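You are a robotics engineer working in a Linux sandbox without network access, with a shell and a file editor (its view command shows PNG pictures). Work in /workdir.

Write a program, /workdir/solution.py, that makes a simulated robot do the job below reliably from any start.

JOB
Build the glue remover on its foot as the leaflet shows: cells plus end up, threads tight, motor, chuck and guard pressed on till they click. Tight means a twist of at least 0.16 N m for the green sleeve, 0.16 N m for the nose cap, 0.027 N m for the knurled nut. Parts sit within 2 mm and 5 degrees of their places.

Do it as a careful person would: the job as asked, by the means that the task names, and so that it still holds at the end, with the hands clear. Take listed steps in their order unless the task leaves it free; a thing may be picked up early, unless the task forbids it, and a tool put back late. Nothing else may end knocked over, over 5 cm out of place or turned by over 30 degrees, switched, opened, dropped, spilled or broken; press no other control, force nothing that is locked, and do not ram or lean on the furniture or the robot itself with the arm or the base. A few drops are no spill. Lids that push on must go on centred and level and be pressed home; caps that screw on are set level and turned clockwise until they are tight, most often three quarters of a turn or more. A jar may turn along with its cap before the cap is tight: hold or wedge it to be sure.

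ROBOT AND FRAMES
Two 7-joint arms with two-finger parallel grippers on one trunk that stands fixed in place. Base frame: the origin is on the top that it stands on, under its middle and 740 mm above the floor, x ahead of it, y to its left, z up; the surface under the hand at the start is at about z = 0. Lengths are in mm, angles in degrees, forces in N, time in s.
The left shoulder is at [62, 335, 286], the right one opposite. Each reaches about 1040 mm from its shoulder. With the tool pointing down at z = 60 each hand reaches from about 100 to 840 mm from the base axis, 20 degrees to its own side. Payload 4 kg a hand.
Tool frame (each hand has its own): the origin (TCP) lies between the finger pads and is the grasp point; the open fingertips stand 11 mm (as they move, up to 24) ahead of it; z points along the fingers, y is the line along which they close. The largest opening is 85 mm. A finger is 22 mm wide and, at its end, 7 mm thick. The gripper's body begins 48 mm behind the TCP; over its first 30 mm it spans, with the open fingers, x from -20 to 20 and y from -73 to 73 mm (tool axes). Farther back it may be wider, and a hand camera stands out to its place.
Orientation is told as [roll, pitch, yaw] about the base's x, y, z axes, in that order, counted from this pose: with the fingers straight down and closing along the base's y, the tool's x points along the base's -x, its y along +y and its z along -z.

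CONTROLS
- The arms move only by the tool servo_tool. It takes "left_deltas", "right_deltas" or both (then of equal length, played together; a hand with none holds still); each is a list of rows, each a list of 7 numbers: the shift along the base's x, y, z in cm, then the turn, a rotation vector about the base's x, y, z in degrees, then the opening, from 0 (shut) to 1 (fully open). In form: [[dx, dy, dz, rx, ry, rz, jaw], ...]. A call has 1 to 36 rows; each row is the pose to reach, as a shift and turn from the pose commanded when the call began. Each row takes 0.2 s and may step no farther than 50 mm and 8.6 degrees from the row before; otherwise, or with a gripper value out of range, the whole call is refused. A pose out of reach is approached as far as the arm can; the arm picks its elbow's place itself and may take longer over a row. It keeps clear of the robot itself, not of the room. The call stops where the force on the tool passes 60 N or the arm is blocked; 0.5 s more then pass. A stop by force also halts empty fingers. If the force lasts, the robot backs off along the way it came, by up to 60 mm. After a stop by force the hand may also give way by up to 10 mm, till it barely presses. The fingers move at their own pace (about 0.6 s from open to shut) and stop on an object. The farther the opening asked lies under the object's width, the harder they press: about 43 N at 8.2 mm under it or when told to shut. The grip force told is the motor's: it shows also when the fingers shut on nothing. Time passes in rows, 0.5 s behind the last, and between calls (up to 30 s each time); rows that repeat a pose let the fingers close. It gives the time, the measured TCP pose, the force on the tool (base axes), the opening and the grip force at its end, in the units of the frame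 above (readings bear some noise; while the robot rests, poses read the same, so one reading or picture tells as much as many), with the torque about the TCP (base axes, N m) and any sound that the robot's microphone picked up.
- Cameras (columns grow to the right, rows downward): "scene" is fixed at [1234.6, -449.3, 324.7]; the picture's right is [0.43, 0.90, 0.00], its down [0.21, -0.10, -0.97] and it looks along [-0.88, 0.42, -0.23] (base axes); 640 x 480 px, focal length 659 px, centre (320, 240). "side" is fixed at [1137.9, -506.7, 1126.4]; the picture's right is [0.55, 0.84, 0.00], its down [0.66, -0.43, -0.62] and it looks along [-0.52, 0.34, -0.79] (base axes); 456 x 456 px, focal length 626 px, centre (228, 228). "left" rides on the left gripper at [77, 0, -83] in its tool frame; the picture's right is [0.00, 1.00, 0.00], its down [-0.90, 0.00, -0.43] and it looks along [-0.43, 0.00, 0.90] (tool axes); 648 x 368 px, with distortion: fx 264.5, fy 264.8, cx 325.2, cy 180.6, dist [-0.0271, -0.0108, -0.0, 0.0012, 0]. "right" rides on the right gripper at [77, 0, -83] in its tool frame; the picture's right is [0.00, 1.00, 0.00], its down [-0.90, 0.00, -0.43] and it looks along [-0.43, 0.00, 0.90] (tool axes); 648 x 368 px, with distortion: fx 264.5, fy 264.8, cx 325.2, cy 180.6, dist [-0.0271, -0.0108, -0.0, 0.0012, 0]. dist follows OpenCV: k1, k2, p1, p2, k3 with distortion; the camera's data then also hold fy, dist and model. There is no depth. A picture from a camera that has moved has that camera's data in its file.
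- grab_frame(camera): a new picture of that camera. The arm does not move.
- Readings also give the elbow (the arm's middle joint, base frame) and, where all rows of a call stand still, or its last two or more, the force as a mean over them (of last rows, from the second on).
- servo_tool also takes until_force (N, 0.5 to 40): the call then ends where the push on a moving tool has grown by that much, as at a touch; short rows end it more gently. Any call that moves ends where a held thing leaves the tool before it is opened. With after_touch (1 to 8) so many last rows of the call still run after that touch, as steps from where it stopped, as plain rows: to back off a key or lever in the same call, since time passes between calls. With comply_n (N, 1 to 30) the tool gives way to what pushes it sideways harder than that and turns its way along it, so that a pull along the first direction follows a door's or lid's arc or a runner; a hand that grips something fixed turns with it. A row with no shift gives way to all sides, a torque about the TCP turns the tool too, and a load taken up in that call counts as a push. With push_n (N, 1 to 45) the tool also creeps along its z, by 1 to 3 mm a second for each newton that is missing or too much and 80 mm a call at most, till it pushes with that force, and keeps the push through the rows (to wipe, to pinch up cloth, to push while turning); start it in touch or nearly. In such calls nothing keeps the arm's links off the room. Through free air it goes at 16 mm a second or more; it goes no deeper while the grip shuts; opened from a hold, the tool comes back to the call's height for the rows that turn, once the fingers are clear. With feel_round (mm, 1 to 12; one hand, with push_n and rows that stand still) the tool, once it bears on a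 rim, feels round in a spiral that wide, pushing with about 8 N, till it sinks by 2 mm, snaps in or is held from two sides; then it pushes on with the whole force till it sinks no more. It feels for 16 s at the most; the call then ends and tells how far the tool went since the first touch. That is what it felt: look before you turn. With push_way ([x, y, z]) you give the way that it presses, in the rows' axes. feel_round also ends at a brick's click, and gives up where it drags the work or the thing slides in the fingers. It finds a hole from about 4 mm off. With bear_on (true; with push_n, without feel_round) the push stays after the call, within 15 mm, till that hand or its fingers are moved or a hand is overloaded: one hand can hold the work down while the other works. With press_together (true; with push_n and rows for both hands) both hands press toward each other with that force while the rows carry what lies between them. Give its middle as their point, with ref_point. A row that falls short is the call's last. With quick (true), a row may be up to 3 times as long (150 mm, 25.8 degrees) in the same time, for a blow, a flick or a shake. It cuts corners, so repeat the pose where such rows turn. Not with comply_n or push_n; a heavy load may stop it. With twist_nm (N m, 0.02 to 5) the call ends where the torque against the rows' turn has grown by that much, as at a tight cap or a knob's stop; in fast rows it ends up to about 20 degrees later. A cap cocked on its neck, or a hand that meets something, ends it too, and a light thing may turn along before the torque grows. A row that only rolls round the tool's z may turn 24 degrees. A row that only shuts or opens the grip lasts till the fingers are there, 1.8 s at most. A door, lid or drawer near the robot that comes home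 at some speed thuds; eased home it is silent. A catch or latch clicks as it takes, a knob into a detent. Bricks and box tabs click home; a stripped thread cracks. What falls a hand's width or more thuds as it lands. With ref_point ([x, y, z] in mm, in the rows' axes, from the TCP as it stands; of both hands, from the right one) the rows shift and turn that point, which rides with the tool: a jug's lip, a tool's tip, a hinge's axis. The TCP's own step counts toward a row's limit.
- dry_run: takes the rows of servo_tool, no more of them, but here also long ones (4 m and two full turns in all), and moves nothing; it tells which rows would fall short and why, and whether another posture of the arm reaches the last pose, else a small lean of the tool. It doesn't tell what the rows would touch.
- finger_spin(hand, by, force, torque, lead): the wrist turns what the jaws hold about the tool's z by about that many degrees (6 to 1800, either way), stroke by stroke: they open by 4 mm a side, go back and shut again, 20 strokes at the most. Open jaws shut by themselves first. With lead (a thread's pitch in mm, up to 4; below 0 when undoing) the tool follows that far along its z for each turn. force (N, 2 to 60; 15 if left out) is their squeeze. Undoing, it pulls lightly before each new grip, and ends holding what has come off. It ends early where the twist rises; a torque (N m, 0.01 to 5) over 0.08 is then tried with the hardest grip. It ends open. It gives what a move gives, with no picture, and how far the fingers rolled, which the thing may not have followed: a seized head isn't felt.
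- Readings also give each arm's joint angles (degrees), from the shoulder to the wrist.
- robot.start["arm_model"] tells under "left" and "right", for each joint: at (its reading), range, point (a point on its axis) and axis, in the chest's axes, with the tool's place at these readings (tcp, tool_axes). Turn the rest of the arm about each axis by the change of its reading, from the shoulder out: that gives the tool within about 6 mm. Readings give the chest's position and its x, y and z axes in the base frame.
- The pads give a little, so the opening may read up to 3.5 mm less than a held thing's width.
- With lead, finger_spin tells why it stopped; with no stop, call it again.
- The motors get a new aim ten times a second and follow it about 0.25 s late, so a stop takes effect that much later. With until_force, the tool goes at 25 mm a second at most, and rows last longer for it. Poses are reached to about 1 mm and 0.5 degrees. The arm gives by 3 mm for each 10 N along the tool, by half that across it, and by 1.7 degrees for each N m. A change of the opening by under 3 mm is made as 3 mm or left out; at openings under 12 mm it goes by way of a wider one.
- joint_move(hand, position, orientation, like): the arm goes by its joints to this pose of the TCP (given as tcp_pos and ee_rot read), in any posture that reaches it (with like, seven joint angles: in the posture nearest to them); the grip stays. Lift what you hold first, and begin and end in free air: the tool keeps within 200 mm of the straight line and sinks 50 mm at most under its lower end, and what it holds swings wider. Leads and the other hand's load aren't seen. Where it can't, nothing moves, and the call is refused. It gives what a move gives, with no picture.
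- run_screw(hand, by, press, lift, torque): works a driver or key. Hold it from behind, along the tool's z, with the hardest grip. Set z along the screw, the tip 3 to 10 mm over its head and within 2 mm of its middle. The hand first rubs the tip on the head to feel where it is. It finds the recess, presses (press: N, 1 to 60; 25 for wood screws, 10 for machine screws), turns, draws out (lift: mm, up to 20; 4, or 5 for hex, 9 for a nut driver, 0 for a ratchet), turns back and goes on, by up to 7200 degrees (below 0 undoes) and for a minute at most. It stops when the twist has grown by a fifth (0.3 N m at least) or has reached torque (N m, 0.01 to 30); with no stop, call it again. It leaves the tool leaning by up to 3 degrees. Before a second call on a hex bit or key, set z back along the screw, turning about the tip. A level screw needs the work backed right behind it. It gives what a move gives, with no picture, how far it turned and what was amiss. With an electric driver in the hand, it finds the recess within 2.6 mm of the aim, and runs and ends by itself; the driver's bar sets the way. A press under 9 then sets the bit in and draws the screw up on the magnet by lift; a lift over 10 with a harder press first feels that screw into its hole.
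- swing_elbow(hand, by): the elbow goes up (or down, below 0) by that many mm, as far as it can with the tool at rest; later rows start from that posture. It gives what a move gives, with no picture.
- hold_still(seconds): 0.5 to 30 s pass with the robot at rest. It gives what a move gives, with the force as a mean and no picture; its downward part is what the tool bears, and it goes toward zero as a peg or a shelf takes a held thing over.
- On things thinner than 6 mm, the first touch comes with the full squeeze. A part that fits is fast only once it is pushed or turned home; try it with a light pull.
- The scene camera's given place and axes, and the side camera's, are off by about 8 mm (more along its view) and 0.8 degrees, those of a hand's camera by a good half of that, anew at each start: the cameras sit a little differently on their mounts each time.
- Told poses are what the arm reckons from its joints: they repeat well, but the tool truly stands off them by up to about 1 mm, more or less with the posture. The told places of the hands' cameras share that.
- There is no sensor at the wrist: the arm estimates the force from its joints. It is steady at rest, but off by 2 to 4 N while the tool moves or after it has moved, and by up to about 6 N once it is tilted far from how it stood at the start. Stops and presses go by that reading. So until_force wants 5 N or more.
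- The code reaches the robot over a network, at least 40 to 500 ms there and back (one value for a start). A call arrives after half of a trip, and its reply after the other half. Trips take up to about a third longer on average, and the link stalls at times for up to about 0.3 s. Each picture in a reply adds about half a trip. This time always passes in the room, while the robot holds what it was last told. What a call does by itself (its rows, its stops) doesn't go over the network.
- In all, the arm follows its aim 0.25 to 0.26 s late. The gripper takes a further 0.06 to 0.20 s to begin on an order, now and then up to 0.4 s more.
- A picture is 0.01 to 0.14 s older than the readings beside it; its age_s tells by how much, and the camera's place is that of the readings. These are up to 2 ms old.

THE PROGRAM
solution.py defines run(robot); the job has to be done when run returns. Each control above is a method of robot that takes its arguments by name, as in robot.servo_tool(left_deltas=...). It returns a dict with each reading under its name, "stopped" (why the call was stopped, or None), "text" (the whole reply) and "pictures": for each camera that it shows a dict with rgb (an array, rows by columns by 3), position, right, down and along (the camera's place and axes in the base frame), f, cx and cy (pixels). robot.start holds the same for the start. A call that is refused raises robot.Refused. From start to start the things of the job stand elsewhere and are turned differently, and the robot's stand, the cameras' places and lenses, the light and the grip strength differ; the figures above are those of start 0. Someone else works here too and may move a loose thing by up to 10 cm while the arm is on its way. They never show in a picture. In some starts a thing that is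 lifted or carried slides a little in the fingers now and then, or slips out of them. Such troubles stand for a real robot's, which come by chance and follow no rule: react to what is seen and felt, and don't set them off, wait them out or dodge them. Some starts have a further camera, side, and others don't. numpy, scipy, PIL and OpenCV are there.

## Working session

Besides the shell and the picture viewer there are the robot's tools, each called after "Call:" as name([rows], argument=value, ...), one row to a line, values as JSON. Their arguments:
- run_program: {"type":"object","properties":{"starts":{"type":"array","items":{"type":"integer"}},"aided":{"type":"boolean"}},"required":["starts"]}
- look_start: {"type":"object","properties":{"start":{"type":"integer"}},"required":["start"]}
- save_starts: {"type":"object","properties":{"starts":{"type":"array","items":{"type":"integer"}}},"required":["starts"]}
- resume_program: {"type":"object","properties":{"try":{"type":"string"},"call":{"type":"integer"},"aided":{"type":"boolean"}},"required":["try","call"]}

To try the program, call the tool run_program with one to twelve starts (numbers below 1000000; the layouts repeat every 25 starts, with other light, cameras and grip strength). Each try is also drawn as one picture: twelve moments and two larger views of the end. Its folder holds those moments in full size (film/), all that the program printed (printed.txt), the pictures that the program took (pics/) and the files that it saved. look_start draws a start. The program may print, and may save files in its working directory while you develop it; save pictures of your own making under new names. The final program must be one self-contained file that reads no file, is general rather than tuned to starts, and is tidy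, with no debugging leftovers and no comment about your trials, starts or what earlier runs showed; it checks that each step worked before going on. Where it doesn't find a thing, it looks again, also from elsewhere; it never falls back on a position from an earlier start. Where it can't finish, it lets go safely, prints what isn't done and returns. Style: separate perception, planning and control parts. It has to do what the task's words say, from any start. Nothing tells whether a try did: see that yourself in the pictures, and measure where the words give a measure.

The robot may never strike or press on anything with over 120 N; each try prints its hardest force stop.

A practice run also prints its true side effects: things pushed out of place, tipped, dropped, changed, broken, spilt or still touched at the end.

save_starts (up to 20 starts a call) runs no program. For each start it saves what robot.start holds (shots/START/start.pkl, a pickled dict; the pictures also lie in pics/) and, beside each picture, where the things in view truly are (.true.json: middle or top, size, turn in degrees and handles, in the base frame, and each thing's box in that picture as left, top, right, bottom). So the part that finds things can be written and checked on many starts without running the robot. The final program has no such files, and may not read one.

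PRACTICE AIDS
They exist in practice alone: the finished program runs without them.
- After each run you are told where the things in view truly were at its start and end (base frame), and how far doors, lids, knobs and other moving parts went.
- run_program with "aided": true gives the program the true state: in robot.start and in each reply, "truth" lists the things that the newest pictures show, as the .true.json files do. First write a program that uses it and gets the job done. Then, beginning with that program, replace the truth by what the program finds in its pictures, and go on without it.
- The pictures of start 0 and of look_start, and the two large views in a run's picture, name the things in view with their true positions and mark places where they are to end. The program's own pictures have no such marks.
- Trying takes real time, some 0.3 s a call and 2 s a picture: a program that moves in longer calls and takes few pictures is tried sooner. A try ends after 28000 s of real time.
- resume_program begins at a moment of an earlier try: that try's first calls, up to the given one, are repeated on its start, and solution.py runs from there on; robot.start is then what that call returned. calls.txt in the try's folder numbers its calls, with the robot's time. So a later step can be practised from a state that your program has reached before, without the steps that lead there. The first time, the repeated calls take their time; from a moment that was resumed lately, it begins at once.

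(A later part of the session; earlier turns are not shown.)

```bash
cd /workdir; cat src/00_head.py src/10_geometry.py src/20_shapes.py src/25_parts.py
```

```text
"""Builds the glue remover on its foot. Lengths are in mm, angles in degrees, forces in N."""

import itertools

import cv2
import numpy as np
from scipy.ndimage import gaussian_filter1d
from scipy.optimize import least_squares
from scipy.spatial import cKDTree
from scipy.spatial.transform import Rotation
# ======================================================================================
# Geometry
# ======================================================================================

X, Y, Z = np.eye(3)
TOOL_DOWN = np.diag([-1.0, 1.0, -1.0])


def unit(v):
    v = np.asarray(v, float)
    return v / np.maximum(np.linalg.norm(v, axis=-1, keepdims=True), 1e-12)


def norm(v):
    return np.linalg.norm(v, axis=-1)


def turn(rotvec):
    """Rotation matrix of a rotation vector in degrees."""
    return Rotation.from_rotvec(np.array(rotvec, float), degrees=True).as_matrix()


def rotvec(R):
    return Rotation.from_matrix(R).as_rotvec(degrees=True)


def heading(v):
    return float(np.degrees(np.arctan2(v[1], v[0])))


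def wrap(angle, period=360.0):
    return (angle + period / 2) % period - period / 2


def angle_between(a, b):
    return float(np.degrees(np.arccos(np.clip(unit(a) @ unit(b), -1, 1))))


def swing(a, b):
    """The smallest rotation that takes direction a to direction b."""
    axis = np.cross(a, b)
    if norm(axis) < 1e-9:
        axis = np.cross(a, X if abs(unit(a)[0]) < 0.9 else Y)
    return turn(unit(axis) * angle_between(a, b))


class Pose:
    """A place p and axes R (columns). Poses chain with @, and map points when called."""

    def __init__(self, p=(0, 0, 0), R=None):
        self.p = np.array(p, float)
        self.R = np.eye(3) if R is None else np.array(R, float)

    def __matmul__(self, other):
        return Pose(self(other.p), self.R @ other.R)

    def __call__(self, points):
        return np.asarray(points, float) @ self.R.T + self.p

    def __repr__(self):
        return "(%.1f, %.1f, %.1f)" % tuple(self.p)

    @property
    def axis(self):
        return self.R[:, 2]

    @property
    def yaw(self):
        return heading(self.R[:, 0])

    def inv(self):
        return Pose(-self.p @ self.R, self.R.T)

    def local(self, points):
        return (np.asarray(points, float) - self.p) @ self.R

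    def shifted(self, shift):
        return Pose(self.p + shift, self.R)

    def turned(self, R, about=None):
        about = self.p if about is None else about
        return Pose(about + R @ (self.p - about), R @ self.R)

    def toward(self, other, share):
        return Pose(self.p + share * (other.p - self.p), turn(share * rotvec(other.R @ self.R.T)) @ self.R)

    def gap(self, other):
        """Distance and angle to another pose."""
        return float(norm(other.p - self.p)), float(norm(rotvec(other.R @ self.R.T)))


def upright(p, yaw=0.0):
    return Pose(p, turn(Z * yaw))
# ======================================================================================
# Shapes of the things
# ======================================================================================

class Lathe:
    """A turned solid. Each row (r, z, colour) of the profile begins a face; the rows run
    from the bottom round the outside to the top."""

    GRAIN = 0.1

    def __init__(self, profile, at=(0.0, 0.0)):
        self.rz = np.array([row[:2] for row in profile], float)
        self.colours = [row[2] for row in profile]
        self.at = np.array([*at, 0.0])
        along = np.roll(self.rz, -1, 0) - self.rz
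        self.normals = unit(np.stack([along[:, 1], -along[:, 0]], 1))
        self.low = self.rz[:, 1].min() - 1
        width, height = int((self.rz[:, 0].max() + 1) / self.GRAIN), int((np.ptp(self.rz[:, 1]) + 2) / self.GRAIN)
        section = np.zeros((height, width), np.uint8)
        cv2.fillPoly(section, [np.round((self.rz - [0, self.low]) / self.GRAIN).astype(np.int32)], 1)
        self.section = cv2.erode(section, np.ones((5, 5), np.uint8)).astype(bool)

    def contains(self, points):
        points = points - self.at
        col = (np.hypot(points[..., 0], points[..., 1]) / self.GRAIN + 0.5).astype(int)
        row = ((points[..., 2] - self.low) / self.GRAIN + 0.5).astype(int)
        return self.section[row.clip(0, self.section.shape[0] - 1), col.clip(0, self.section.shape[1] - 1)]

    def _ring(self, r, z, spacing):
        count = int(np.clip(2 * np.pi * r / spacing, 12, 120)) // 2 * 2
        angle = (np.arange(count) + 0.5) * 2 * np.pi / count
        out = np.stack([np.cos(angle), np.sin(angle), 0 * angle], 1)
        return self.at + r * out + z * Z, out, 2 * np.pi * r / count

    def edges(self, eye, spacing):
        """Rims and side lines that face the eye, as (points, tangents, weights)."""
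        found = []
        for i, (r, z) in enumerate(self.rz):
            if r > 0:
                points, out, length = self._ring(r, z, spacing)
                sight = unit(eye - points)
                before, after = (((n[0] * out + n[1] * Z) * sight).sum(1) for n in self.normals[[i - 1, i]])
                fold = np.linalg.det(self.normals[[i - 1, i]])
                inner = 1.0 if self.colours[i - 1] != self.colours[i] else 0.3 * abs(fold)
                weight = np.where((before > 0) & (after > 0), inner, ((before > 0) != (after > 0)) * (fold > 0))
                found.append((points, np.cross(Z, out), weight * length))
            end = self.rz[(i + 1) % len(self.rz)]
            normal, e = self.normals[i], eye - self.at
            if normal[0] > 0.2 and r > 0 and np.hypot(*e[:2]) > 1e-6:
                cosine = (normal[0] * r + normal[1] * (z - e[2])) / (normal[0] * np.hypot(*e[:2]))
                if abs(cosine) < 1:
                    length = norm(end - self.rz[i])
                    count = max(1, round(length / spacing))
                    share = (np.arange(count)[:, None] + 0.5) / count
                    for side in (-1, 1):
                        out = turn(Z * (heading(e) + side * np.degrees(np.arccos(cosine))))[:, 0]
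                        a, b = self.at + r * out + z * Z, self.at + end[0] * out + end[1] * Z
                        found.append((a + share * (b - a), np.tile(unit(b - a), (count, 1)),
                                      np.full(count, length / count)))
        return found

    def faces(self, spacing):
        """Samples of the surface, as (points, normals, areas, colour)."""
        found = []
        for i, start in enumerate(self.rz):
            along = self.rz[(i + 1) % len(self.rz)] - start
            count = max(1, round(norm(along) / spacing))
            for share in (np.arange(count) + 0.5) / count:
                r, z = start + share * along
                if r > 0:
                    points, out, length = self._ring(r, z, spacing)
                    found.append((points, self.normals[i, 0] * out + self.normals[i, 1] * Z,
                                  np.full(len(points), length * norm(along) / count), self.colours[i]))
        return found


class Slab:
    """A box of one colour, with its middle at a pose."""

    def __init__(self, size, pose, colour):
        self.half, self.pose, self.colour = np.array(size, float) / 2, pose, colour

    def contains(self, points):
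        return (np.abs(self.pose.local(points)) < self.half - 0.2).all(-1)

    def edges(self, eye, spacing):
        found, e = [], self.pose.local(eye)
        for k, (a, b) in itertools.product(range(3), itertools.product((-1, 1), repeat=2)):
            i, j = (k + 1) % 3, (k + 2) % 3
            facing = int(a * e[i] > self.half[i]) + int(b * e[j] > self.half[j])
            if facing:
                count = int(np.clip(2 * self.half[k] / spacing, 1, 50))
                points = np.zeros((count, 3))
                points[:, i], points[:, j] = a * self.half[i], b * self.half[j]
                points[:, k] = ((np.arange(count) + 0.5) / count * 2 - 1) * self.half[k]
                found.append((self.pose(points), np.tile(self.pose.R[:, k], (count, 1)),
                              np.full(count, 2 * self.half[k] / count * (1.0 if facing == 1 else 0.6))))
        return found

    def faces(self, spacing):
        found = []
        counts = np.clip(np.round(2 * self.half / spacing), 1, 24).astype(int)
        for k, side in itertools.product(range(3), (-1, 1)):
            ticks = [[side] if i == k else (np.arange(n) + 0.5) / n * 2 - 1 for i, n in enumerate(counts)]
            points = self.pose(np.array(list(itertools.product(*ticks))) * self.half)
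            area = 4 * self.half.prod() / self.half[k] / len(points)
            found.append((points, np.tile(side * self.pose.R[:, k], (len(points), 1)),
                          np.full(len(points), area), self.colour))
        return found


def disc(r, low, high, colour, at=(0.0, 0.0)):
    return Lathe([(0, low, colour), (r, low, colour), (r, high, colour), (0, high, colour)], at)


class Shape:
    """Solids, and circles drawn on their tops: marks are (x, y, z, r, weight)."""

    def __init__(self, solids, marks=(), spacing=2.0):
        self.solids, self.marks, self.spacing = solids, marks, spacing
        faces = [face for solid in solids for face in solid.faces(spacing * 1.3)]
        self.points, self.normals, self.areas = (np.concatenate([f[k] for f in faces]) for k in range(3))
        self.colours = np.concatenate([np.full(len(f[0]), COLOURS.index(f[3])) for f in faces])
        self.low, self.high = self.points.min(0), self.points.max(0)
        self.middle = (self.low + self.high) / 2
        self.reach = float(norm(self.points - self.middle).max())
        self.march = np.linspace(0.7, 2 * self.reach, 50)

    def contains(self, points):
        return np.any([solid.contains(points) for solid in self.solids], 0)

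    def hides(self, points, eye):
        """Which points this shape hides from the eye."""
        probes = points[:, None] + unit(eye - points)[:, None] * self.march[:, None]
        return self.contains(probes).any(1)

    def outline(self, eye):
        """Edges seen from the eye: points, tangents and weights, in the shape's frame."""
        found = [edge for solid in self.solids for edge in solid.edges(eye, self.spacing)]
        for x, y, z, r, weight in self.marks:
            if eye[2] > z:
                count = int(np.clip(6 * r, 12, 40)) // 2 * 2
                angle = np.arange(count) * 2 * np.pi / count
                out = np.stack([np.cos(angle), np.sin(angle), 0 * angle], 1)
                found.append(([x, y, z] + r * out, np.cross(Z, out), np.full(count, weight * 2 * np.pi * r / count)))
        points, tangents, weights = (np.concatenate([f[k] for f in found]) for k in range(3))
        keep = weights > 0.01
        keep[keep] = ~self.hides(points[keep], eye)
        return points[keep], tangents[keep], weights[keep]

    def skin(self, eye):
        """Surface samples seen from the eye: points, colours and weights."""
        facing = (self.normals * unit(eye - self.points)).sum(1)
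        keep = facing > 0.35
        keep[keep] = ~self.hides(self.points[keep], eye)
        return self.points[keep], self.colours[keep], (self.areas * facing)[keep]
COLOURS = ["any", "purple", "white", "metal", "black", "brass", "green", "pine", "orange", "wood"]

PLATE_TOP, BLOCK_TOP, BOARD_REST = 13.3, 16.0, 25.0
SCREWS = np.array([[x, y, PLATE_TOP + 0.4] for x in (-45.25, 45.25) for y in (-28.15, 28.15)])
POCKET_OFFSET, PIN_OFFSET = 9.7, 13.0

FOOT = Shape(
    [Slab((110, 76, PLATE_TOP), Pose(Z * PLATE_TOP / 2), "metal"),
     Lathe([(0, 13.3, "any"), (23, 13.3, "black"), (23, 21, "black"), (20.2, 21, "black"),
            (20.2, 29.2, "black"), (0, 29.2, "black")])],
    [(*screw, 1.55, 3.0) for screw in SCREWS] + [(side * POCKET_OFFSET, 0, 29.3, 9.3, 0.5) for side in (-1, 1)], 3.0)
CELL = Shape(
    [Lathe([(0, 0, "metal"), (8.85, 0, "purple"), (8.85, 33.9, "purple"), (7.0, 33.9, "white"), (3.45, 33.9, "metal"),
            (3.45, 35, "metal"), (0, 35, "metal")])], spacing=1.6)
BRIDGE = Shape(
    [disc(19.7, 0, 8, "white")] + [disc(1.2, 8, 16, "brass", (0, side * PIN_OFFSET)) for side in (-1, 1)]
    + [Slab((28, 5, 0.2), Pose(Z * 8.1), "brass")])
BOARD = Shape(
    [disc(19.5, 0, 1.6, "pine")],
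    [(0, side * PIN_OFFSET, 1.6, r, 1.5) for side in (-1, 1) for r in (1.63, 3.46)]
    + [(side * 9, 0, 4.2, 3.0, 1.0) for side in (-1, 1)])
CUP = Shape(
    [Lathe([(0, 0, "orange"), (19.3, 0, "orange"), (19.3, 15, "orange"), (14.2, 15, "orange"),
            (14.2, 5, "orange"), (0, 5, "orange")])],
    [(0, side * PIN_OFFSET, 5, 1.55, 2.0) for side in (-1, 1)])
MOTOR = Shape(
    [Lathe([(0, 0, "black"), (13.5, 0, "black"), (13.85, 3.6, "metal"), (13.85, 37.4, "metal"), (5, 38, "metal"),
            (5, 40.8, "metal"), (1.4, 40.8, "metal"), (1.4, 56.7, "metal"), (0, 56.7, "metal")])])
SLEEVE = Shape(
    [Lathe([(21, 0, "green"), (23.05, 0, "green"), (23.05, 72, "green"), (21.8, 72, "green"), (21.7, 78, "green"),
            (20.3, 78, "green")])], spacing=3.0)
CAP = Shape(
    [Lathe([(22, 0, "black"), (24, 0, "black"), (24, 11.6, "black"), (7.4, 16.3, "black"), (7.4, 18.8, "black"),
            (5.35, 18.8, "black"), (5.35, 13, "black"), (22, 8, "black")])])
CHUCK = Shape(
    [Lathe([(1.5, 0, "brass"), (5.75, 0, "brass"), (5.75, 16, "brass"), (3.8, 16, "brass"), (3.8, 22, "brass"),
            (2.9, 24, "brass"), (1.6, 24, "brass")])], spacing=1.2)
ROD = Shape([disc(1.5, 0, 50, "metal")], spacing=1.5)
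NUT = Shape(
    [Lathe([(4.2, 0, "metal"), (7.05, 0, "metal"), (7.05, 8.9, "metal"), (4.5, 11.9, "metal"), (1.6, 11.9, "black"),
            (1.6, 8, "black"), (4.2, 7, "black")])], spacing=1.0)
GUARD = Shape(
    [Lathe([(7.5, 0, "white"), (10.1, 0, "white"), (9.3, 5, "white"), (9.25, 67.7, "white"), (7.3, 70, "white"),
            (0, 70, "white"), (0, 68, "white"), (7.5, 68, "white")])])
BLOCK = Shape([Slab((220, 56, BLOCK_TOP), Pose(Z * BLOCK_TOP / 2), "wood")], spacing=5.0)
LEAFLET = Shape([Slab((420, 305, 1), Pose([0, -22, 132.5], turn(X * 60.3)), "white")], spacing=8.0)
```

```bash
cd /workdir; cat src/30_vision.py src/50_kinematics.py
```

```text
# ======================================================================================
# Perception: pictures, and fitting shapes to them
# ======================================================================================

def fingertip(width):
    """How far the fingertips stand ahead of the TCP at this opening."""
    return 24.3 - 57.3 + np.sqrt(57.3 ** 2 - (width / 2 - 5) ** 2)


def finger_boxes(width):
    """Lower and upper corners of boxes round the hand's +y half, in the tool frame."""
    tip, inner = fingertip(width), width / 2
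    return np.array([[[-11.8, inner - 0.6, tip - 40], [11.8, inner + 14.5, tip + 1]],
                     [[-20, inner - 5, tip - 62], [20, inner + 34, tip - 35]],
                     [[-24, -1, -110], [24, 76, -44]]])


class View:
    """A picture with its camera. For a hand camera, tool and width tell where the fingers are."""

    def __init__(self, picture, mount=None, tool=None, width=None):
        axes = np.array([picture["right"], picture["down"], picture["along"]], float).T
        self.told = Pose(picture["position"], Rotation.from_matrix(axes).as_matrix())
        self.camera = self.told if mount is None else self.told @ mount
        self.focal = np.array([picture["f"], picture.get("fy", picture["f"])], float)
        self.centre = np.array([picture["cx"], picture["cy"]], float)
        self.lens = np.array(picture.get("dist", np.zeros(5)), float)
        self.rgb = np.asarray(picture["rgb"])[..., :3].astype(np.float32)
        self.size = np.array(self.rgb.shape[1::-1])
        self.tool, self.width = tool, width
        self._slopes = {}

    def _distort(self, xy):
        k1, k2, p1, p2, k3 = self.lens[:5]
        x, y = xy[..., 0], xy[..., 1]
        r2 = np.minimum(x * x + y * y, 3.0)
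        gain = 1 + r2 * (k1 + r2 * (k2 + r2 * k3))
        return np.stack([x * gain + 2 * p1 * x * y + p2 * (r2 + 2 * x * x),
                         y * gain + p1 * (r2 + 2 * y * y) + 2 * p2 * x * y], -1)

    def project(self, points, camera=None):
        local = (camera or self.camera).local(points)
        return self._distort(local[..., :2] / np.maximum(local[..., 2:], 1.0)) * self.focal + self.centre

    def rays(self, pixels):
        seen = (np.asarray(pixels, float) - self.centre) / self.focal
        xy = seen.copy()
        for _ in range(8):
            xy += seen - self._distort(xy)
        return unit(np.concatenate([xy, np.ones_like(xy[..., :1])], -1) @ self.camera.R.T)

    def at_height(self, pixels, z):
        rays = self.rays(pixels)
        return self.camera.p + rays * ((z - self.camera.p[2]) / np.minimum(rays[..., 2:], -1e-3))

    def jacobian(self, points):
        """Pixels per mm of shift, for each point: (n, 2, 3)."""
        here = self.project(points)
        return np.stack([self.project(points + 0.1 * e) - here for e in np.eye(3)], -1) / 0.1

    def scale(self, point):
        """Pixels per mm at a point."""
        return self.focal[0] / max(self.camera.local(point)[2], 1.0)

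    def sees(self, points, border=4):
        """Which points lie in the picture and aren't behind the hand."""
        pixels = self.project(points)
        seen = ((pixels > border) & (pixels < self.size - 1 - border)).all(-1) & (self.camera.local(points)[:, 2] > 20)
        if self.tool is not None:
            eye = self.tool.local(self.camera.p)
            for mirror in ([1, 1, 1], [1, -1, 1]):
                ray = (self.tool.local(points) - eye) * mirror
                ray[np.abs(ray) < 1e-6] = 1e-6
                cuts = (finger_boxes(self.width)[:, :, None] - eye * mirror) / ray
                enter, leave = cuts.min(1).max(-1), cuts.max(1).min(-1)
                seen &= ~((enter < leave) & (enter < 1) & (leave > 0)).any(0)
        return seen

    def slopes(self, blur=0.0):
        """Edge strength (0 to 1) times the cosine and sine of twice the edge's normal angle."""
        if blur not in self._slopes:
            if blur:
                self._slopes[blur] = cv2.GaussianBlur(self.slopes(), (0, 0), blur)
            else:
                level = cv2.GaussianBlur(np.log(self.rgb + 18), (0, 0), 0.7)
                grey = level.mean(2, keepdims=True)
                level = 2.0 * (level - grey) + 0.6 * grey
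                gx, gy = (cv2.Scharr(level, -1, *d) / 32 for d in ((1, 0), (0, 1)))
                field = np.dstack([(gx * gx - gy * gy).sum(2), 2 * (gx * gy).sum(2)])
                size = np.sqrt(norm(field)) + 1e-6
                ridge = (size / cv2.dilate(size, np.ones((3, 3), np.uint8))) ** 2
                self._slopes[0.0] = field * (ridge / (size * size + 0.035 ** 2))[..., None]
        return self._slopes[blur]


def sample(image, pixels):
    """Bilinear look-up; pixels has the shape (n, m, 2)."""
    return cv2.remap(image, pixels.astype(np.float32), None, cv2.INTER_LINEAR, borderMode=cv2.BORDER_CONSTANT)


def unhidden(view, points, others):
    seen = view.sees(points)
    for shape, pose in others:
        seen &= ~shape.hides(pose.local(points), pose.local(view.camera.p))
    return seen


def outline_in(view, shape, pose, others=()):
    """The shape's visible edges: points, pixels, normals in the picture and weights."""
    points, tangents, weights = shape.outline(pose.local(view.camera.p))
    points, tangents = pose(points), tangents @ pose.R.T
    seen = unhidden(view, points, others) & (points[:, 2] > -0.5)
    points, tangents, weights = points[seen], tangents[seen], weights[seen]
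    pixels = view.project(points)
    along = (view.project(points + 0.1 * tangents) - pixels) / 0.1
    return points, pixels, unit(along) @ [[0, 1], [-1, 0]], weights * norm(along)


def edge_support(view, pixels, normals, blur=0.0):
    """How well edges in the picture agree with these normals; pixels has the shape (n, m, 2)."""
    double = np.stack([normals[:, 0] ** 2 - normals[:, 1] ** 2, 2 * normals[:, 0] * normals[:, 1]], -1)
    return (sample(view.slopes(blur), pixels) * double[:, None]).sum(-1)


def edge_score(views, shape, pose, others=()):
    got = total = 0.0
    for view in views:
        _, pixels, normals, weights = outline_in(view, shape, pose, others)
        if len(pixels):
            near = pixels[:, None] + np.array([-0.5, 0, 0.5])[:, None] * normals[:, None]
            got += weights @ edge_support(view, near, normals).max(1)
            total += weights.sum()
    return got / (total + 10.0)


def nearest_edges(view, pixels, normals, reach):
    """For each pixel, the offset along its normal of the likeliest edge, and that edge's strength."""
    step = 0.5
    offsets = np.arange(-reach - 1, reach + 1.01, step)
    tangents = normals @ [[0, 1], [-1, 0]]
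    line = pixels[:, None] + offsets[:, None] * normals[:, None]
    colour = sum(sample(view.rgb, line + side * tangents[:, None]) for side in (-0.7, 0, 0.7)) / 3
    slope = norm(colour[:, 2:] - colour[:, :-2]) / (np.sqrt(colour[:, 1:-1].mean((1, 2)))[:, None] + 4)
    slope = gaussian_filter1d(slope, 0.8, axis=1, mode="nearest")
    mid, low, high, offsets = slope[:, 1:-1], slope[:, :-2], slope[:, 2:], offsets[2:-2]
    strength = mid * mid / (mid * mid + 0.7 ** 2) * ((mid >= low) & (mid > high))
    best = (strength * np.sqrt(mid) * np.exp(-(offsets / reach) ** 2)).argmax(1)
    rows = np.arange(len(best))
    mid, low, high = mid[rows, best], low[rows, best], high[rows, best]
    return offsets[best] + step * (0.5 * (high - low) / np.maximum(2 * mid - low - high, 1e-6)).clip(-1, 1), \
        strength[rows, best]


def refine(views, shape, pose, freedom, axes=None, prior=None, others=(), reaches=(4, 3, 2, 2, 1.5, 1.5)):
    """Fit a shape's pose to edges. freedom gives how far it may be expected to shift (3 values)
    and turn (3 values) from the prior pose, along the given axes, about its middle."""
    axes = np.eye(3) if axes is None else axes
    prior = prior or pose
    firmness = 1 / np.maximum(np.array(freedom, float), 1e-3) ** 2
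    for reach in reaches:
        middle = pose(shape.middle)
        rows, misses, weights = [], [], []
        for view in views:
            points, pixels, normals, weight = outline_in(view, shape, pose, others)
            if len(points):
                offset, strength = nearest_edges(view, pixels, normals, reach)
                pull = np.einsum("ni,nij->nj", normals, view.jacobian(points))
                rows.append(np.hstack([pull @ axes, np.radians(np.cross(points - middle, pull)) @ axes]))
                misses.append(offset)
                weights.append(weight * strength / 8)
        if not rows:
            break
        rows, misses, weights = np.vstack(rows), np.concatenate(misses), np.concatenate(weights)
        drift = np.r_[(middle - prior(shape.middle)) @ axes, rotvec(pose.R @ prior.R.T) @ axes]
        step = np.zeros(6)
        for width in reach * np.array([1.0, 0.6, 0.4, 0.3]):
            trust = weights / (1 + ((misses - rows @ step) / width) ** 2) ** 2 / 0.3 ** 2
            step = np.linalg.solve((rows.T * trust) @ rows + np.diag(firmness),
                                   (rows.T * trust) @ misses - firmness * drift)
        pose = pose.turned(turn(axes @ step[3:]), middle).shifted(axes @ step[:3])
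    return pose
# ======================================================================================
# Planning: the arms' kinematics and what they have to keep clear of
# ======================================================================================

def turns_about(axis, degrees):
    """One rotation matrix for each angle."""
    K = np.cross(np.eye(3), axis)
    angle = np.radians(degrees)[:, None, None]
    return np.eye(3) + np.sin(angle) * K + (1 - np.cos(angle)) * (K @ K)


def zyz_angles(R, branch):
    """Euler angles z, y, z of each matrix; the middle one has the sign of branch."""
    return np.degrees([np.arctan2(branch * R[:, 1, 2], branch * R[:, 0, 2]),
                       branch * np.arccos(R[:, 2, 2].clip(-1, 1)),
                       np.arctan2(branch * R[:, 2, 1], -branch * R[:, 2, 0])]).T


def stacked(poses):
    return np.array([pose.p for pose in poses]), np.array([pose.R for pose in poses])


class Chain:
    """Kinematics of one arm. All methods work on many postures at once."""

    HAND_BALLS = np.array([[0, 0, -260, 44], [0, 0, -210, 42], [0, 0, -160, 42], [0, 0, -115, 44], [0, 0, -80, 46],
                           [74, 0, -97, 32], [58, 22, -154, 34], [58, -22, -154, 34], [-42, 0, -92, 30],
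                           [0, 52, -75, 30], [0, -52, -75, 30], [0, 54, -38, 28], [0, -54, -38, 28],
                           [0, 46, -2, 20], [0, -46, -2, 20], [0, 0, 5, 24]], float)
    LINK_BALLS = [(1, 3, share, radius) for share, radius in ((0.2, 62), (0.4, 52), (0.6, 52), (0.8, 60), (1, 68))] \
        + [(3, 5, share, radius) for share, radius in ((0.25, 58), (0.5, 48), (0.75, 48), (1, 54))]

    def __init__(self, start, side):
        model = start["arm_model"][side]
        chest = Pose(start["chest position"], np.array(start["chest axes"]).T)
        self.at = np.array(model["at"], float)
        self.low, self.high = np.array(model["range"], float).T
        self.points, self.axes = chest(model["point"]), unit(np.array(model["axis"]) @ chest.R.T)
        self.tool = chest @ Pose(model["tcp"], Rotation.from_matrix(np.array(model["tool_axes"]).T).as_matrix())
        p, R, joints, axes = self.forward(np.zeros(7))
        self.straight_tool, self.sense = R[0], np.sign(axes[0, :, 1] + axes[0, :, 2])
        self.shoulder = np.array([*joints[0, 0, :2], joints[0, 1, 2]])
        self.upper, self.fore, self.hand = np.diff([*joints[0, [1, 3, 5], 2], p[0, 2]])
        self.base = np.array([[*self.shoulder[:2], z, r] for z, r in ((40, 54), (110, 54), (190, 56), (280, 66))])
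        self.radii = np.array([ball[3] for ball in self.LINK_BALLS] + list(self.HAND_BALLS[:, 3]))

    def forward(self, q):
        """The tool's place and axes, and a point on each joint and its axis."""
        q = np.atleast_2d(q)
        R, shift, joints, axes = np.tile(np.eye(3), (len(q), 1, 1)), np.zeros((len(q), 3)), [], []
        for j in range(7):
            joints.append(R @ self.points[j] + shift)
            axes.append(R @ self.axes[j])
            R = R @ turns_about(self.axes[j], q[:, j] - self.at[j])
            shift = joints[-1] - R @ self.points[j]
        return R @ self.tool.p + shift, R @ self.tool.R, np.stack(joints, 1), np.stack(axes, 1)

    def pose(self, q):
        p, R, _, _ = self.forward(q)
        return Pose(p[0], R[0])

    def balls(self, q):
        """Centres of the balls that cover the links and the hand."""
        p, R, joints, _ = self.forward(q)
        links = [joints[:, a] + share * (joints[:, b] - joints[:, a]) for a, b, share, _ in self.LINK_BALLS]
        return np.concatenate([np.stack(links, 1), p[:, None] + self.HAND_BALLS[:, :3] @ R.transpose(0, 2, 1)], 1)

    def solve(self, p, R, q, steps=6):
        """Move postures the least that brings the tool to the poses; also tells which got there."""
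        q = np.array(np.atleast_2d(q), float)
        for step in range(steps + 1):
            at, axes_at, joints, axes = self.forward(q)
            error = np.hstack([(p - at) / 300, Rotation.from_matrix(R @ axes_at.transpose(0, 2, 1)).as_rotvec()])
            if step < steps:
                J = np.concatenate([np.cross(axes, at[:, None] - joints) / 300, axes], 2)
                move = (J @ np.linalg.solve(J.transpose(0, 2, 1) @ J + 3e-4 * np.eye(6), error[..., None]))[..., 0]
                q += np.degrees(move * np.minimum(1, 0.35 / np.abs(move).max(1, keepdims=True).clip(1e-9)))
        return q, norm(error) < 1.0 / 300

    def slack(self, q):
        """Degrees from each posture to the nearest end of a joint; a stretched elbow is an end."""
        return np.minimum(np.minimum(q - self.low, self.high - q).min(-1), q[..., 3] - 14)

    def postures(self, poses, swivels=(0, -20, 20, -40, 40, -62, 62, -85, 85)):
        """All postures for these tool poses, as (index of the pose, joint angles)."""
        p, R = stacked(poses)
        line = p - R[:, :, 2] * self.hand - self.shoulder
        span = norm(line)
        near = np.flatnonzero((span < self.upper + self.fore - 3) & (span > 235))
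        index, swivel = np.repeat(near, len(swivels)), np.radians(np.tile(swivels, len(near)))[:, None]
        if not len(index):
            return index, np.zeros((0, 7))
        along, span = unit(line[index]), span[index, None]
        lift = np.arccos((self.upper ** 2 + span ** 2 - self.fore ** 2) / (2 * self.upper * span))
        up = unit(Z - along * along[:, 2:] + 1e-6)
        upper = along * np.cos(lift) + (up * np.cos(swivel) + np.cross(along, up) * np.sin(swivel)) * np.sin(lift)
        fore = unit(line[index] - upper * self.upper)
        hinge = unit(np.cross(upper, fore))
        shoulder = np.stack([np.cross(hinge, upper), hinge, upper], -1)
        elbow = np.degrees(np.arccos((upper * fore).sum(1).clip(-1, 1)))
        wrist = (shoulder @ turns_about(Y, elbow)).transpose(0, 2, 1) @ R[index] @ self.straight_tool.T
        q = np.vstack([np.c_[zyz_angles(shoulder, a), elbow, zyz_angles(wrist, b)] for a in (1, -1) for b in (1, -1)])
        index, q = np.tile(index, 4), q * self.sense
        keep = (self.slack(q) > -3) & (np.abs(q[:, 0]) < 135) & (np.abs(q[:, 2]) < 140)
        if not keep.any():
            return index[keep], q[keep]
        index = index[keep]
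        q, reached = self.solve(p[index], R[index], q[keep], 3)
        keep = reached & (self.slack(q) > 2)
        return index[keep], q[keep]

    def awkwardness(self, q):
        """A cost for postures: joints near their ends, a low elbow, a wrist bent the other way."""
        room = np.minimum(q - self.low, self.high - q)
        elbow = self.forward(q)[2][:, 3]
        return (np.maximum(0, 1 - room / [30, 20, 30, 18, 35, 20, 35]) ** 2).sum(1) * 2 \
            + np.maximum(0, 620 - elbow[:, 2]) / 400 + np.abs(q[:, 2]) / 200 + np.abs(q[:, 4]) / 300 \
            + 0.3 * (q[:, 5] < 0) + np.maximum(0, 35 - q[:, 3]) / 30


def hand_boxes(width, opening):
    """Boxes (lower and upper corners) round a hand whose fingers move between two widths."""
    tip, short, inner, outer = fingertip(width), fingertip(opening), width / 2, opening / 2
    half = [[[-11, inner, short - 38], [11, outer + 7.5, tip]],
            [[-11, inner + 6, short - 38], [11, outer + 14, tip - 5]],
            [[-19, inner - 4, short - 58], [19, outer + 33, tip - 36]],
            [[-20, 0, -98], [20, max(outer + 33, 66), -46]]]
    boxes = half + [[[a[0], -b[1], a[2]], [b[0], -a[1], b[2]]] for a, b in half]
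    return np.array(boxes + [[[-38, -42, -310], [38, 42, -60]], [[30, -19, -122], [101, 19, -72]],
                             [[-60, -18, -115], [-30, 18, -69]], [[30, -47, -170], [90, 47, -138]]], float)


def box_gap(boxes, points):
    """Distance from the nearest of the points to the nearest of the boxes."""
    if not len(points):
        return np.inf
    return float(norm(np.maximum(np.maximum(boxes[:, None, 0] - points, points - boxes[:, None, 1]), 0)).min())


def box_corners(boxes):
    return np.concatenate([boxes[:, pick, [0, 1, 2]] for pick in itertools.product((0, 1), repeat=3)])


class Obstacles:
    """The table, walls, the mast, the other arm and the things, as one arm has to avoid them."""

    MAST = np.array([[0, 0, 30, 56], [-15, 0, 105, 72]] + [[-25 - 13.5 * k, 0, 140 + 63 * k, 42] for k in range(13)])

    def __init__(self, chain, walls, other_balls, points):
        self.chain, self.walls, self.points = chain, walls, np.reshape(points, (-1, 3))
        self.fixed = np.vstack([self.MAST, other_balls])
        self.tree = cKDTree(self.points) if len(self.points) else None

    def arm_gap(self, q, with_hand=True, load=None):
        """Clearance of each posture. Without the hand, its nearness to table and things is left to
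        hand_gap. load is a held thing, as a ball (x, y, z, r) in the tool frame."""
        chain, links = self.chain, len(self.chain.LINK_BALLS)
        centres, radii = chain.balls(q), chain.radii
        if load is not None:
            p, R, _, _ = chain.forward(q)
            centres, radii = np.concatenate([centres, (p + R @ load[:3])[:, None]], 1), np.r_[radii, load[3]]
        gaps = (norm(centres[:, :, None] - self.fixed[:, :3]) - self.fixed[:, 3]).min(2) - radii
        for normal, offset in self.walls:
            gaps = np.minimum(gaps, offset - centres @ normal - radii)
        own = np.concatenate([np.broadcast_to(chain.base[:, :3], (len(centres), 4, 3)), centres[:, :3]], 1)
        own_gaps = (norm(centres[:, :, None] - own[:, None]) - np.r_[chain.base[:, 3], radii[:3]]).min(2) - radii
        gaps[:, links - 1:] = np.minimum(gaps, own_gaps)[:, links - 1:]
        count = len(radii) if with_hand else links + 2
        near = centres[:, :count, 2]
        if self.tree is not None:
            near = np.minimum(near, self.tree.query(centres[:, :count], distance_upper_bound=140)[0])
        gaps[:, :count] = np.minimum(gaps[:, :count], near - radii[:count])
        return gaps.min(1)

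    def hand_gap(self, poses, boxes):
        """The least clearance between the things and the hand's boxes at these tool poses."""
        gap = np.inf
        for pose in poses:
            local = pose.local(self.points)
            local = local[(np.abs(local[:, :2]) < 125).all(1) & (local[:, 2] < 110) & (local[:, 2] > -330)]
            gap = min(gap, box_gap(boxes, local))
        return gap

    def route(self, start, goal, load=None):
        """Postures that lead from start to goal in straight, free joint moves, or None."""
        ends = self.arm_gap(np.array([start, goal]), load=load)

        def free(a, b):
            q = np.linspace(a, b, int(np.abs(b - a).max() / 2.5) + 2)
            needed = np.minimum(28.0, np.minimum(ends[0] - 3 + 0.6 * norm(q - start), ends[1] - 3 + 0.6 * norm(q - goal)))
            return bool((self.arm_gap(q, load=load) > needed).all())

        if free(start, goal):
            return [goal]
        random = np.random.default_rng(0)
        trees = [[[start]], [[goal]]]
        for spread in np.linspace(12, 70, 24):
            vias = start + random.uniform(0, 1, (60, 1)) * (goal - start) + random.normal(0, spread, (60, 7))
            vias = vias[self.chain.slack(vias) > 3]
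            vias = vias[self.arm_gap(vias, load=load) > 35] if len(vias) else vias
            for via in sorted(vias, key=lambda v: norm(v - start) + norm(v - goal))[:8]:
                joined = []
                for tree in trees:
                    paths = sorted(tree, key=lambda path: norm(path[-1] - via) + 40 * len(path))[:3]
                    path = next((path for path in paths if free(path[-1], via)), None)
                    joined.append(path)
                    if path:
                        tree.append(path + [via])
                if all(joined):
                    return joined[0][1:] + [via] + joined[1][::-1]
        return None
```

```bash
cd /workdir; cat src/70_control.py exp/log.py exp/x.py exp/e6.py tools/dev.py tools/build.py tools/mont.py tools/lay.py tools/rl.py
```

```text
# ======================================================================================
# Control: one arm with its hand and camera
# ======================================================================================

class Setback(Exception):
    """A step didn't work; it may be tried again."""


class Arm:
    OPEN = 85.0

    def __init__(self, robot, side):
        self.robot, self.side = robot, side
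        self.chain = Chain(robot.start, side)
        self._read(robot.start)
        self.aim, self.opening = self.pose, min(self.width, self.OPEN)
        self.told_camera = self.pose.inv() @ View(robot.start["pictures"][side]).told
        self.mount = Pose()
        self.calibrated = False

    def _read(self, reply):
        def reading(name):
            return np.array(reply[self.side + "_" + name], float)

        self.reply = reply
        self.pose = Pose(reading("tcp_pos"),
                         Rotation.from_euler("xyz", reading("ee_rot"), degrees=True).as_matrix() @ TOOL_DOWN)
        self.q, self.force, self.torque = reading("joint angles"), reading("wrist_force"), reading("wrist_torque")
        self.width = float(reading("grip_width"))

    @property
    def camera(self):
        """The camera's pose in the tool frame."""
        return self.told_camera @ self.mount

    def said(self, word):
        return word in self.reply["text"]

    def view_of(self, picture):
        view = View(picture, self.mount, width=self.width)
        view.tool = view.told @ self.told_camera.inv()
        return view

    def look(self):
        return self.view_of(self.robot.grab_frame(camera=self.side)["pictures"][self.side])

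    def play(self, poses, opening=None, **options):
        """Send these poses as rows. Returns why the arm stopped early, or None."""
        self.opening = self.opening if opening is None else float(np.clip(opening, 0, self.OPEN))
        for first in range(0, len(poses), 36):
            batch = poses[first:first + 36]
            rows = [[*map(float, (pose.p - self.aim.p) / 10), *map(float, rotvec(pose.R @ self.aim.R.T)),
                     self.opening / self.OPEN] for pose in batch]
            self._read(self.robot.servo_tool(**{self.side + "_deltas": rows}, **options))
            stopped = self.reply["stopped"] or ("out of reach" if self.said("out of reach") else None)
            self.aim = self.pose if stopped or "push_n" in options else batch[-1]
            if stopped:
                return stopped
        return None

    def move(self, *goals, step=30.0, turn_step=6.0, rest=0, opening=None, **options):
        """Go through the goals in straight lines, then rest for some rows."""
        poses, last = [], self.aim
        for goal in goals:
            distance, angle = last.gap(goal)
            count = int(max(1, np.ceil(distance / step), np.ceil(angle / turn_step)))
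            poses += [last.toward(goal, (k + 1) / count) for k in range(count)]
            last = goal
        return self.play(poses + [last] * rest, opening, **options)

    def grip(self, opening):
        self.play([self.aim] * 3, opening)
        return self.width

    def joint_move(self, q):
        pose = self.chain.pose(q)
        angles = Rotation.from_matrix(pose.R @ TOOL_DOWN).as_euler("xyz", degrees=True)
        self._read(self.robot.joint_move(hand=self.side, position=pose.p.tolist(), orientation=angles.tolist(),
                                         like=q.tolist()))
        self.aim = self.pose if self.reply["stopped"] else pose
        if self.reply["stopped"]:
            raise Setback("the %s arm was stopped on its way: %s" % (self.side, self.reply["stopped"]))

    def follow(self, route):
        """Go through postures, in joint moves short enough for the tool to stay near their chord."""
        route = list(route)
        while route:
            p = self.chain.forward(np.linspace(self.q, route[0], 13))[0]
            bows = norm(p - np.linspace(p[0], p[-1], 13)).max() > 110 or p[:, 2].min() < p[[0, -1], 2].min() - 25
            try:
                if not bows:
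                    self.joint_move(route[0])
                    route.pop(0)
                    continue
            except self.robot.Refused as refusal:
                if np.abs(route[0] - self.q).max() < 8:
                    raise Setback("a joint move of the %s arm was refused: %s" % (self.side, refusal))
            route.insert(0, (self.q + route[0]) / 2)
class Logged:
    def __init__(s,robot):
        s._r=robot;s.start=robot.start;s.Refused=robot.Refused;s._n=0
        s._f=open('log.pkl','wb');s._dump('start',{},robot.start,0)
    def _dump(s,name,kw,o,dt):
        import pickle
        o=dict(o);o['pictures']={c:{**p,'rgb':cv2.imencode('.png',p['rgb'])[1]} for c,p in o.get('pictures',{}).items()}
        pickle.dump((s._n,name,kw,o,dt),s._f);s._f.flush()
    def __getattr__(s,name):
        fn=getattr(s._r,name)
        def call(**kw):
            import time
            t=time.time();o=fn(**kw);s._n+=1;s._dump(name,kw,o,time.time()-t);return o
        return call
np.set_printoptions(precision=2,suppress=True,linewidth=170)
def truth(o,name): return [t for t in o['truth'] if t['name']==name]
def lie(shape,c,yaw):
    R=turn(Z*yaw)@turn(Y*90);return Pose(np.array(c,float)-R@shape.middle,R)
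def show(A,tag=''):
    ex=' | '.join(l for l in A.reply['text'].split('\n') if not l.startswith(('left_','right_','chest','truth','clock')) and 'joints allow' not in l)
    print(tag,A.pose.p,'e',A.pose.p-A.aim.p,'F',A.force,'T',A.torque,'w',A.width,A.reply[A.side+'_gripper_force'],ex[:400])
FOOT0=upright([399.3,-35.2,.4],.1)
def setup(robot):
    robot=Logged(robot);A=Arm(robot,'right');L=Arm(robot,'left');A.mount=Pose([0.52,5.79,4.9],turn([-0.21,0.13,-0.13]))
    return robot,A,L
def obst(A,L,tower=0):
    pts=[upright([426,291,0],2)(LEAFLET.points),FOOT0(FOOT.points),upright([623,-28,0],-11)(BLOCK.points),FOOT0(disc(24,0,tower+30,'any').faces(5)[0][0])]+[FOOT0(f[0]) for f in disc(24,0,tower+30,'any').faces(5)]
    other=np.vstack([np.c_[L.chain.balls(L.q)[0],L.chain.radii],L.chain.base])
    return Obstacles(A.chain,[(Y,440),(-X,280)],other,np.vstack(pts))
def goto(A,L,goal,up=90,tower=0,final=True):
    """joint route to above the goal, then down"""
    O=obst(A,L,tower);h=goal.shifted(Z*up)
    _,q=A.chain.postures([goal]);q2,ok=A.chain.solve(h.p,h.R,q)
    ok&=(A.chain.slack(q2)>2)&(O.arm_gap(q2)>5)&(O.arm_gap(q,False)>10)
    c=A.chain.awkwardness(q)+np.abs(q2-A.q).max(1)/300+1e3*~ok
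    if c.min()>500: raise Setback('no posture')
    A.follow(O.route(A.q,q2[c.argmin()]))
    if final: A.move(goal,rest=1)
def top(p,yaw,tilt=0): return Pose(p,turn(Z*yaw)@turn(Y*tilt)@TOOL_DOWN)
def pt(A,name,robot): 
    for t in truth(A.reply,name): print('   truth',name,t['centre'],t['yaw'],t['tilt'],t['foot_top_z'])
def run(robot):
    robot,A,L=setup(robot)
    L.move(Pose([380,260,480],L.pose.R))
    # finger tip heights
    goto(A,L,top([400,-250,40],-45))
    for w in(85,40,18,0):
        A.move(top([400,-250,fingertip(w)+5],-45),opening=w,rest=2);A.move(A.aim.shifted(-Z*10),step=1,until_force=5);show(A,'tip %d %.1f'%(w,fingertip(w)));A.move(A.aim.shifted(Z*20))
    for k,c in enumerate(([305,-209.2,0],[348.2,23.6,0])):
        g=top(np.array(c)+[0,0,24+24],0 if k==0 else 20)
        A.grip(45);goto(A,L,g.shifted(Z*30));v=A.look();q=refine([v],CELL,upright(c).shifted(Z*.3),[2,2,.01,.01,.01,.01]);print('cell',q)
        g.p[:2]=q.p[:2];A.move(g,rest=1);show(A,'at');A.grip(0);show(A,'shut');v=A.look();held=A.pose.inv()@q
        A.move(A.aim.shifted(Z*80),rest=1);v=A.look();h=refine([v],CELL,v.tool@held,[1,1,.01,1,1,.01],v.tool.R);print('held',held,v.tool.inv()@h)
        seat=FOOT0@Pose([POCKET_OFFSET*(1 if k==0 else -1),0,29.3+4]);g=top(seat.p+[0,0,g.p[2]],0)
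        goto(A,L,g,50);v=A.look();f=refine([v],FOOT,FOOT0,[1,1,.3,.01,.01,.3],others=[(CELL,v.tool@held)]);print('foot',f);show(A,'hover')
        g.p[:2]=(f@Pose([POCKET_OFFSET*(1 if k==0 else -1),0,0])).p[:2]-(g.R@held.p)[:2]
        A.move(g);A.move(g.shifted(-Z*25),step=2,until_force=6);show(A,'down');print('cell bottom',A.pose@held)
        A.look();A.grip(30);A.move(A.aim.shifted(Z*60),rest=1);A.look();A.robot.grab_frame(camera='side');show(A,'up');pt(A,'purple cell',robot)
    for yaw in(0,-90):
        goto(A,L,top(FOOT0.p+[0,0,85],yaw),50);A.look()
    # bridge
    A.grip(60);b=upright([87.3,157.3,.2],36)
    print(A.chain.postures([top([87,157,24],y) for y in(36,126,216,306)])[0])
    g=top([87.3,157.3,24.5],126)
    goto(A,L,g.shifted(Z*25));v=A.look();b=refine([v],BRIDGE,b,[2,2,.01,.01,.01,3]);print('bridge',b,b.yaw);g.p[:2]=b.p[:2]
    A.move(g,rest=1);show(A,'at');A.grip(0);show(A,'shut');A.look();held=A.pose.inv()@b
    A.move(A.aim.shifted(Z*150),rest=1);v=A.look();h=v.tool.inv()@refine([v],BRIDGE,v.tool@held,[1,1,.01,1,1,2],v.tool.R);print('held',held,h,rotvec(h.R@held.R.T));held=h
    seat=FOOT0@upright([0,0,60],180);g=seat@held.inv();goto(A,L,g,60,30);v=A.look();show(A,'hover')
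    A.move(g.shifted(-Z*22),step=2,until_force=6);show(A,'down');print('bridge bottom',A.pose@held);A.look()
    A.grip(55);A.move(A.aim.shifted(Z*50),rest=1);A.look();show(A,'up');pt(A,'contact bridge',robot)
    A.move(A.aim.turned(turn(Z*60)),rest=1);A.look()
import sys,time;sys.path.insert(0,'/workdir/tools')
from rl import *
import build
open('/tmp/devsrc.py','w').write(build.source())
exec(compile(build.source(),'/tmp/devsrc.py','exec'))
M0=Pose([0.52,5.79,4.9],turn([-0.21,0.13,-0.13]))
def tool_of(o,h): return Pose(o[h+'_tcp_pos'],Rotation.from_euler('xyz',o[h+'_ee_rot'],degrees=True).as_matrix()@TOOL_DOWN)
def views_of(n,h='right',mount=M0):
    V=[];last=None
    for k,name,kw,o,dt in load(n):
        if h+'_tcp_pos' in o: last=o
        if k and h in o['pictures']:
            v=View(o['pictures'][h],mount,tool_of(last,h),last[h+'_grip_width']);v.call=k;v.truth=o.get('truth');V.append(v)
    return V
def draw(v,items,centre=None,half=None,px=380,gam=.75,label='',others=()):
    if centre is None: centre=items[0][1](items[0][0].middle)
    half=half or items[0][0].reach*1.25
    c=v.project(np.array(centre,float));s=px/2/(half*v.scale(centre))
    A=np.array([[s,0,px/2-s*c[0]],[0,s,px/2-s*c[1]]])
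    im=cv2.warpAffine(v.rgb,A,(px,px),flags=cv2.INTER_CUBIC);im=(255*(im.clip(0,255)/255)**gam).astype(np.uint8)[...,::-1].copy()
    for sh,po in items:
        _,u,n,w=outline_in(v,sh,po,others)
        for a in u@A[:,:2].T+A[:,2]: cv2.circle(im,(int(a[0]*16),int(a[1]*16)),14,(0,0,255),-1,cv2.LINE_AA,4)
    cv2.putText(im,label,(3,14),0,.45,(0,255,255),1);return im
def save(ims,cols,f='/workdir/v/a.png'):
    ims=list(ims)
    while len(ims)%cols: ims.append(ims[0]*0)
    cv2.imwrite(f,np.vstack([np.hstack(ims[i:i+cols]) for i in range(0,len(ims),cols)]))
def lie(shape,c,yaw):
    R=turn(Z*yaw)@turn(Y*90);return Pose(np.array(c,float)-R@shape.middle,R)
SH={'purple cell':'CELL','contact bridge':'BRIDGE','round board':'BOARD','motor cup':'CUP','steel rod':'ROD','silver motor':'MOTOR','green sleeve':'SLEEVE','nose cap':'CAP','brass chuck':'CHUCK','knurled nut':'NUT','rod guard':'GUARD','parts block':'BLOCK'}
def true_pose(t):
    s=globals()[SH[t['name']]]
    if t['tilt']>45: return s,lie(s,t['centre'],t['yaw']-(90 if t['name']=='rod guard' else 0))
    return s,upright([*t['centre'][:2],t['foot_top_z'][0]],t['yaw'])
def start_of(i):
    import pickle;return pickle.load(open(f'/workdir/shots/{i}/start.pkl','rb'))
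def start_views(s):
    return {c:View(p,None,*((tool_of(s,c),85.) if c in('left','right') else ())) for c,p in s['pictures'].items()}
import sys,glob
# build.py [extra files...]: src + extras -> solution.py
def source(extra=()): return '\n\n\n'.join(open(f).read().strip('\n') for f in sorted(glob.glob('/workdir/src/*.py'))+list(extra))+'\n'
if __name__=='__main__':
    s=source(sys.argv[1:]);compile(s,'solution.py','exec');open('/workdir/solution.py','w').write(s);print(len(s.split('\n')),'lines')
import sys,cv2,numpy as np
# mont.py out cols scale [crop=x0,y0,x1,y1] files...
out,cols,sc=sys.argv[1],int(sys.argv[2]),float(sys.argv[3]);fs=sys.argv[4:];crop=None
if fs[0].startswith('crop='): crop=[int(x) for x in fs[0][5:].split(',')];fs=fs[1:]
ims=[]
for f in fs:
    im=cv2.imread(f)
    if crop: im=im[crop[1]:crop[3],crop[0]:crop[2]]
    im=cv2.resize(im,None,fx=sc,fy=sc,interpolation=cv2.INTER_CUBIC if sc>=1 else cv2.INTER_AREA)
    cv2.putText(im,f.split('/')[-1][:-4],(3,14),0,0.5,(0,255,255),1);ims.append(im)
h=max(i.shape[0] for i in ims);w=max(i.shape[1] for i in ims)
W=np.zeros((h*((len(ims)+cols-1)//cols),w*cols,3),np.uint8)
for k,im in enumerate(ims): W[h*(k//cols):h*(k//cols)+im.shape[0],w*(k%cols):w*(k%cols)+im.shape[1]]=im
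cv2.imwrite(out,W)
import pickle,json,glob,numpy as np,cv2
def things(i):
    T={}
    for f in glob.glob(f'/workdir/shots/{i}/pics/*.true.json'):
        for t in json.load(open(f))['things']:
            T[(t['name'],tuple(t['centre']))]=t
    return [T[k] for k in sorted(T)]
if __name__=='__main__':
    col={'brass chuck':(0,180,220),'contact bridge':(160,200,200),'green sleeve':(0,160,0),'knurled nut':(90,90,90),'leaflet':(200,200,200),'motor cup':(0,80,230),'nose cap':(0,0,0),'parts block':(60,120,170),'purple cell':(160,0,120),'rod guard':(255,160,120),'round board':(0,90,0),'silver motor':(130,130,130),'steel rod':(0,0,255)}
    S=0.36;W=np.full((5*380,5*380,3),255,np.uint8)
    for i in range(25):
        im=np.full((380,380,3),255,np.uint8)
        P=lambda x,y:(int(190-y*S),int(370-x*S))
        for y in(330,-330):cv2.circle(im,P(60,y),int(46*S),(0,0,0),1)
        cv2.circle(im,P(0,0),int(50*S),(0,0,0),1)
        for t in things(i):
            x,y,z=t['centre'];a=np.radians(t['yaw']);sx,sy,sz=t['size']
            if t['tilt']>45: sx=sz
            if t['tilt']>45 or t['name'] in('leaflet','parts block'):
                c,s=np.cos(a),np.sin(a)
                pts=[P(x+c*u*sx/2-s*v*sy/2,y+s*u*sx/2+c*v*sy/2) for u,v in((1,1),(1,-1),(-1,-1),(-1,1))]
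                cv2.fillPoly(im,[np.array(pts)],col[t['name']])
            else: cv2.circle(im,P(x,y),max(1,int(sx/2*S)),col[t['name']],-1)
            exp=90 if t['name'] in('brass chuck','green sleeve','rod guard','silver motor') else 0
            if abs(t['tilt']-exp)>2 or (t['foot_top_z'][0]>0 and t['name'] not in('round board','steel rod')):print(i,t)
        print(i,len(things(i)),end='; ')
        cv2.putText(im,str(i),(5,20),0,0.7,(0,0,0));im[0]=0;im[:,0]=0
        W[380*(i//5):380*(i//5+1),380*(i%5):380*(i%5+1)]=im
    cv2.imwrite('v/a.png',W)
    for i in(0,25,50,1,26):
        print(i,[(t['name'][-5:],t['centre'][:2],t['yaw']) for t in things(i)][:6])
import pickle,cv2,glob,numpy as np
np.set_printoptions(precision=2,suppress=True,linewidth=170)
def rundir(n): return sorted(glob.glob(f'/workdir/runs/{int(n):03d}_*'))[0]
def load(n,pics=True):
    out=[]
    with open(rundir(n)+'/log.pkl','rb') as f:
        while True:
            try: e=pickle.load(f)
            except Exception: break
            if pics:
                for p in e[3].get('pictures',{}).values(): p['rgb']=cv2.imdecode(p['rgb'],1)
            out.append(e)
    return out
```

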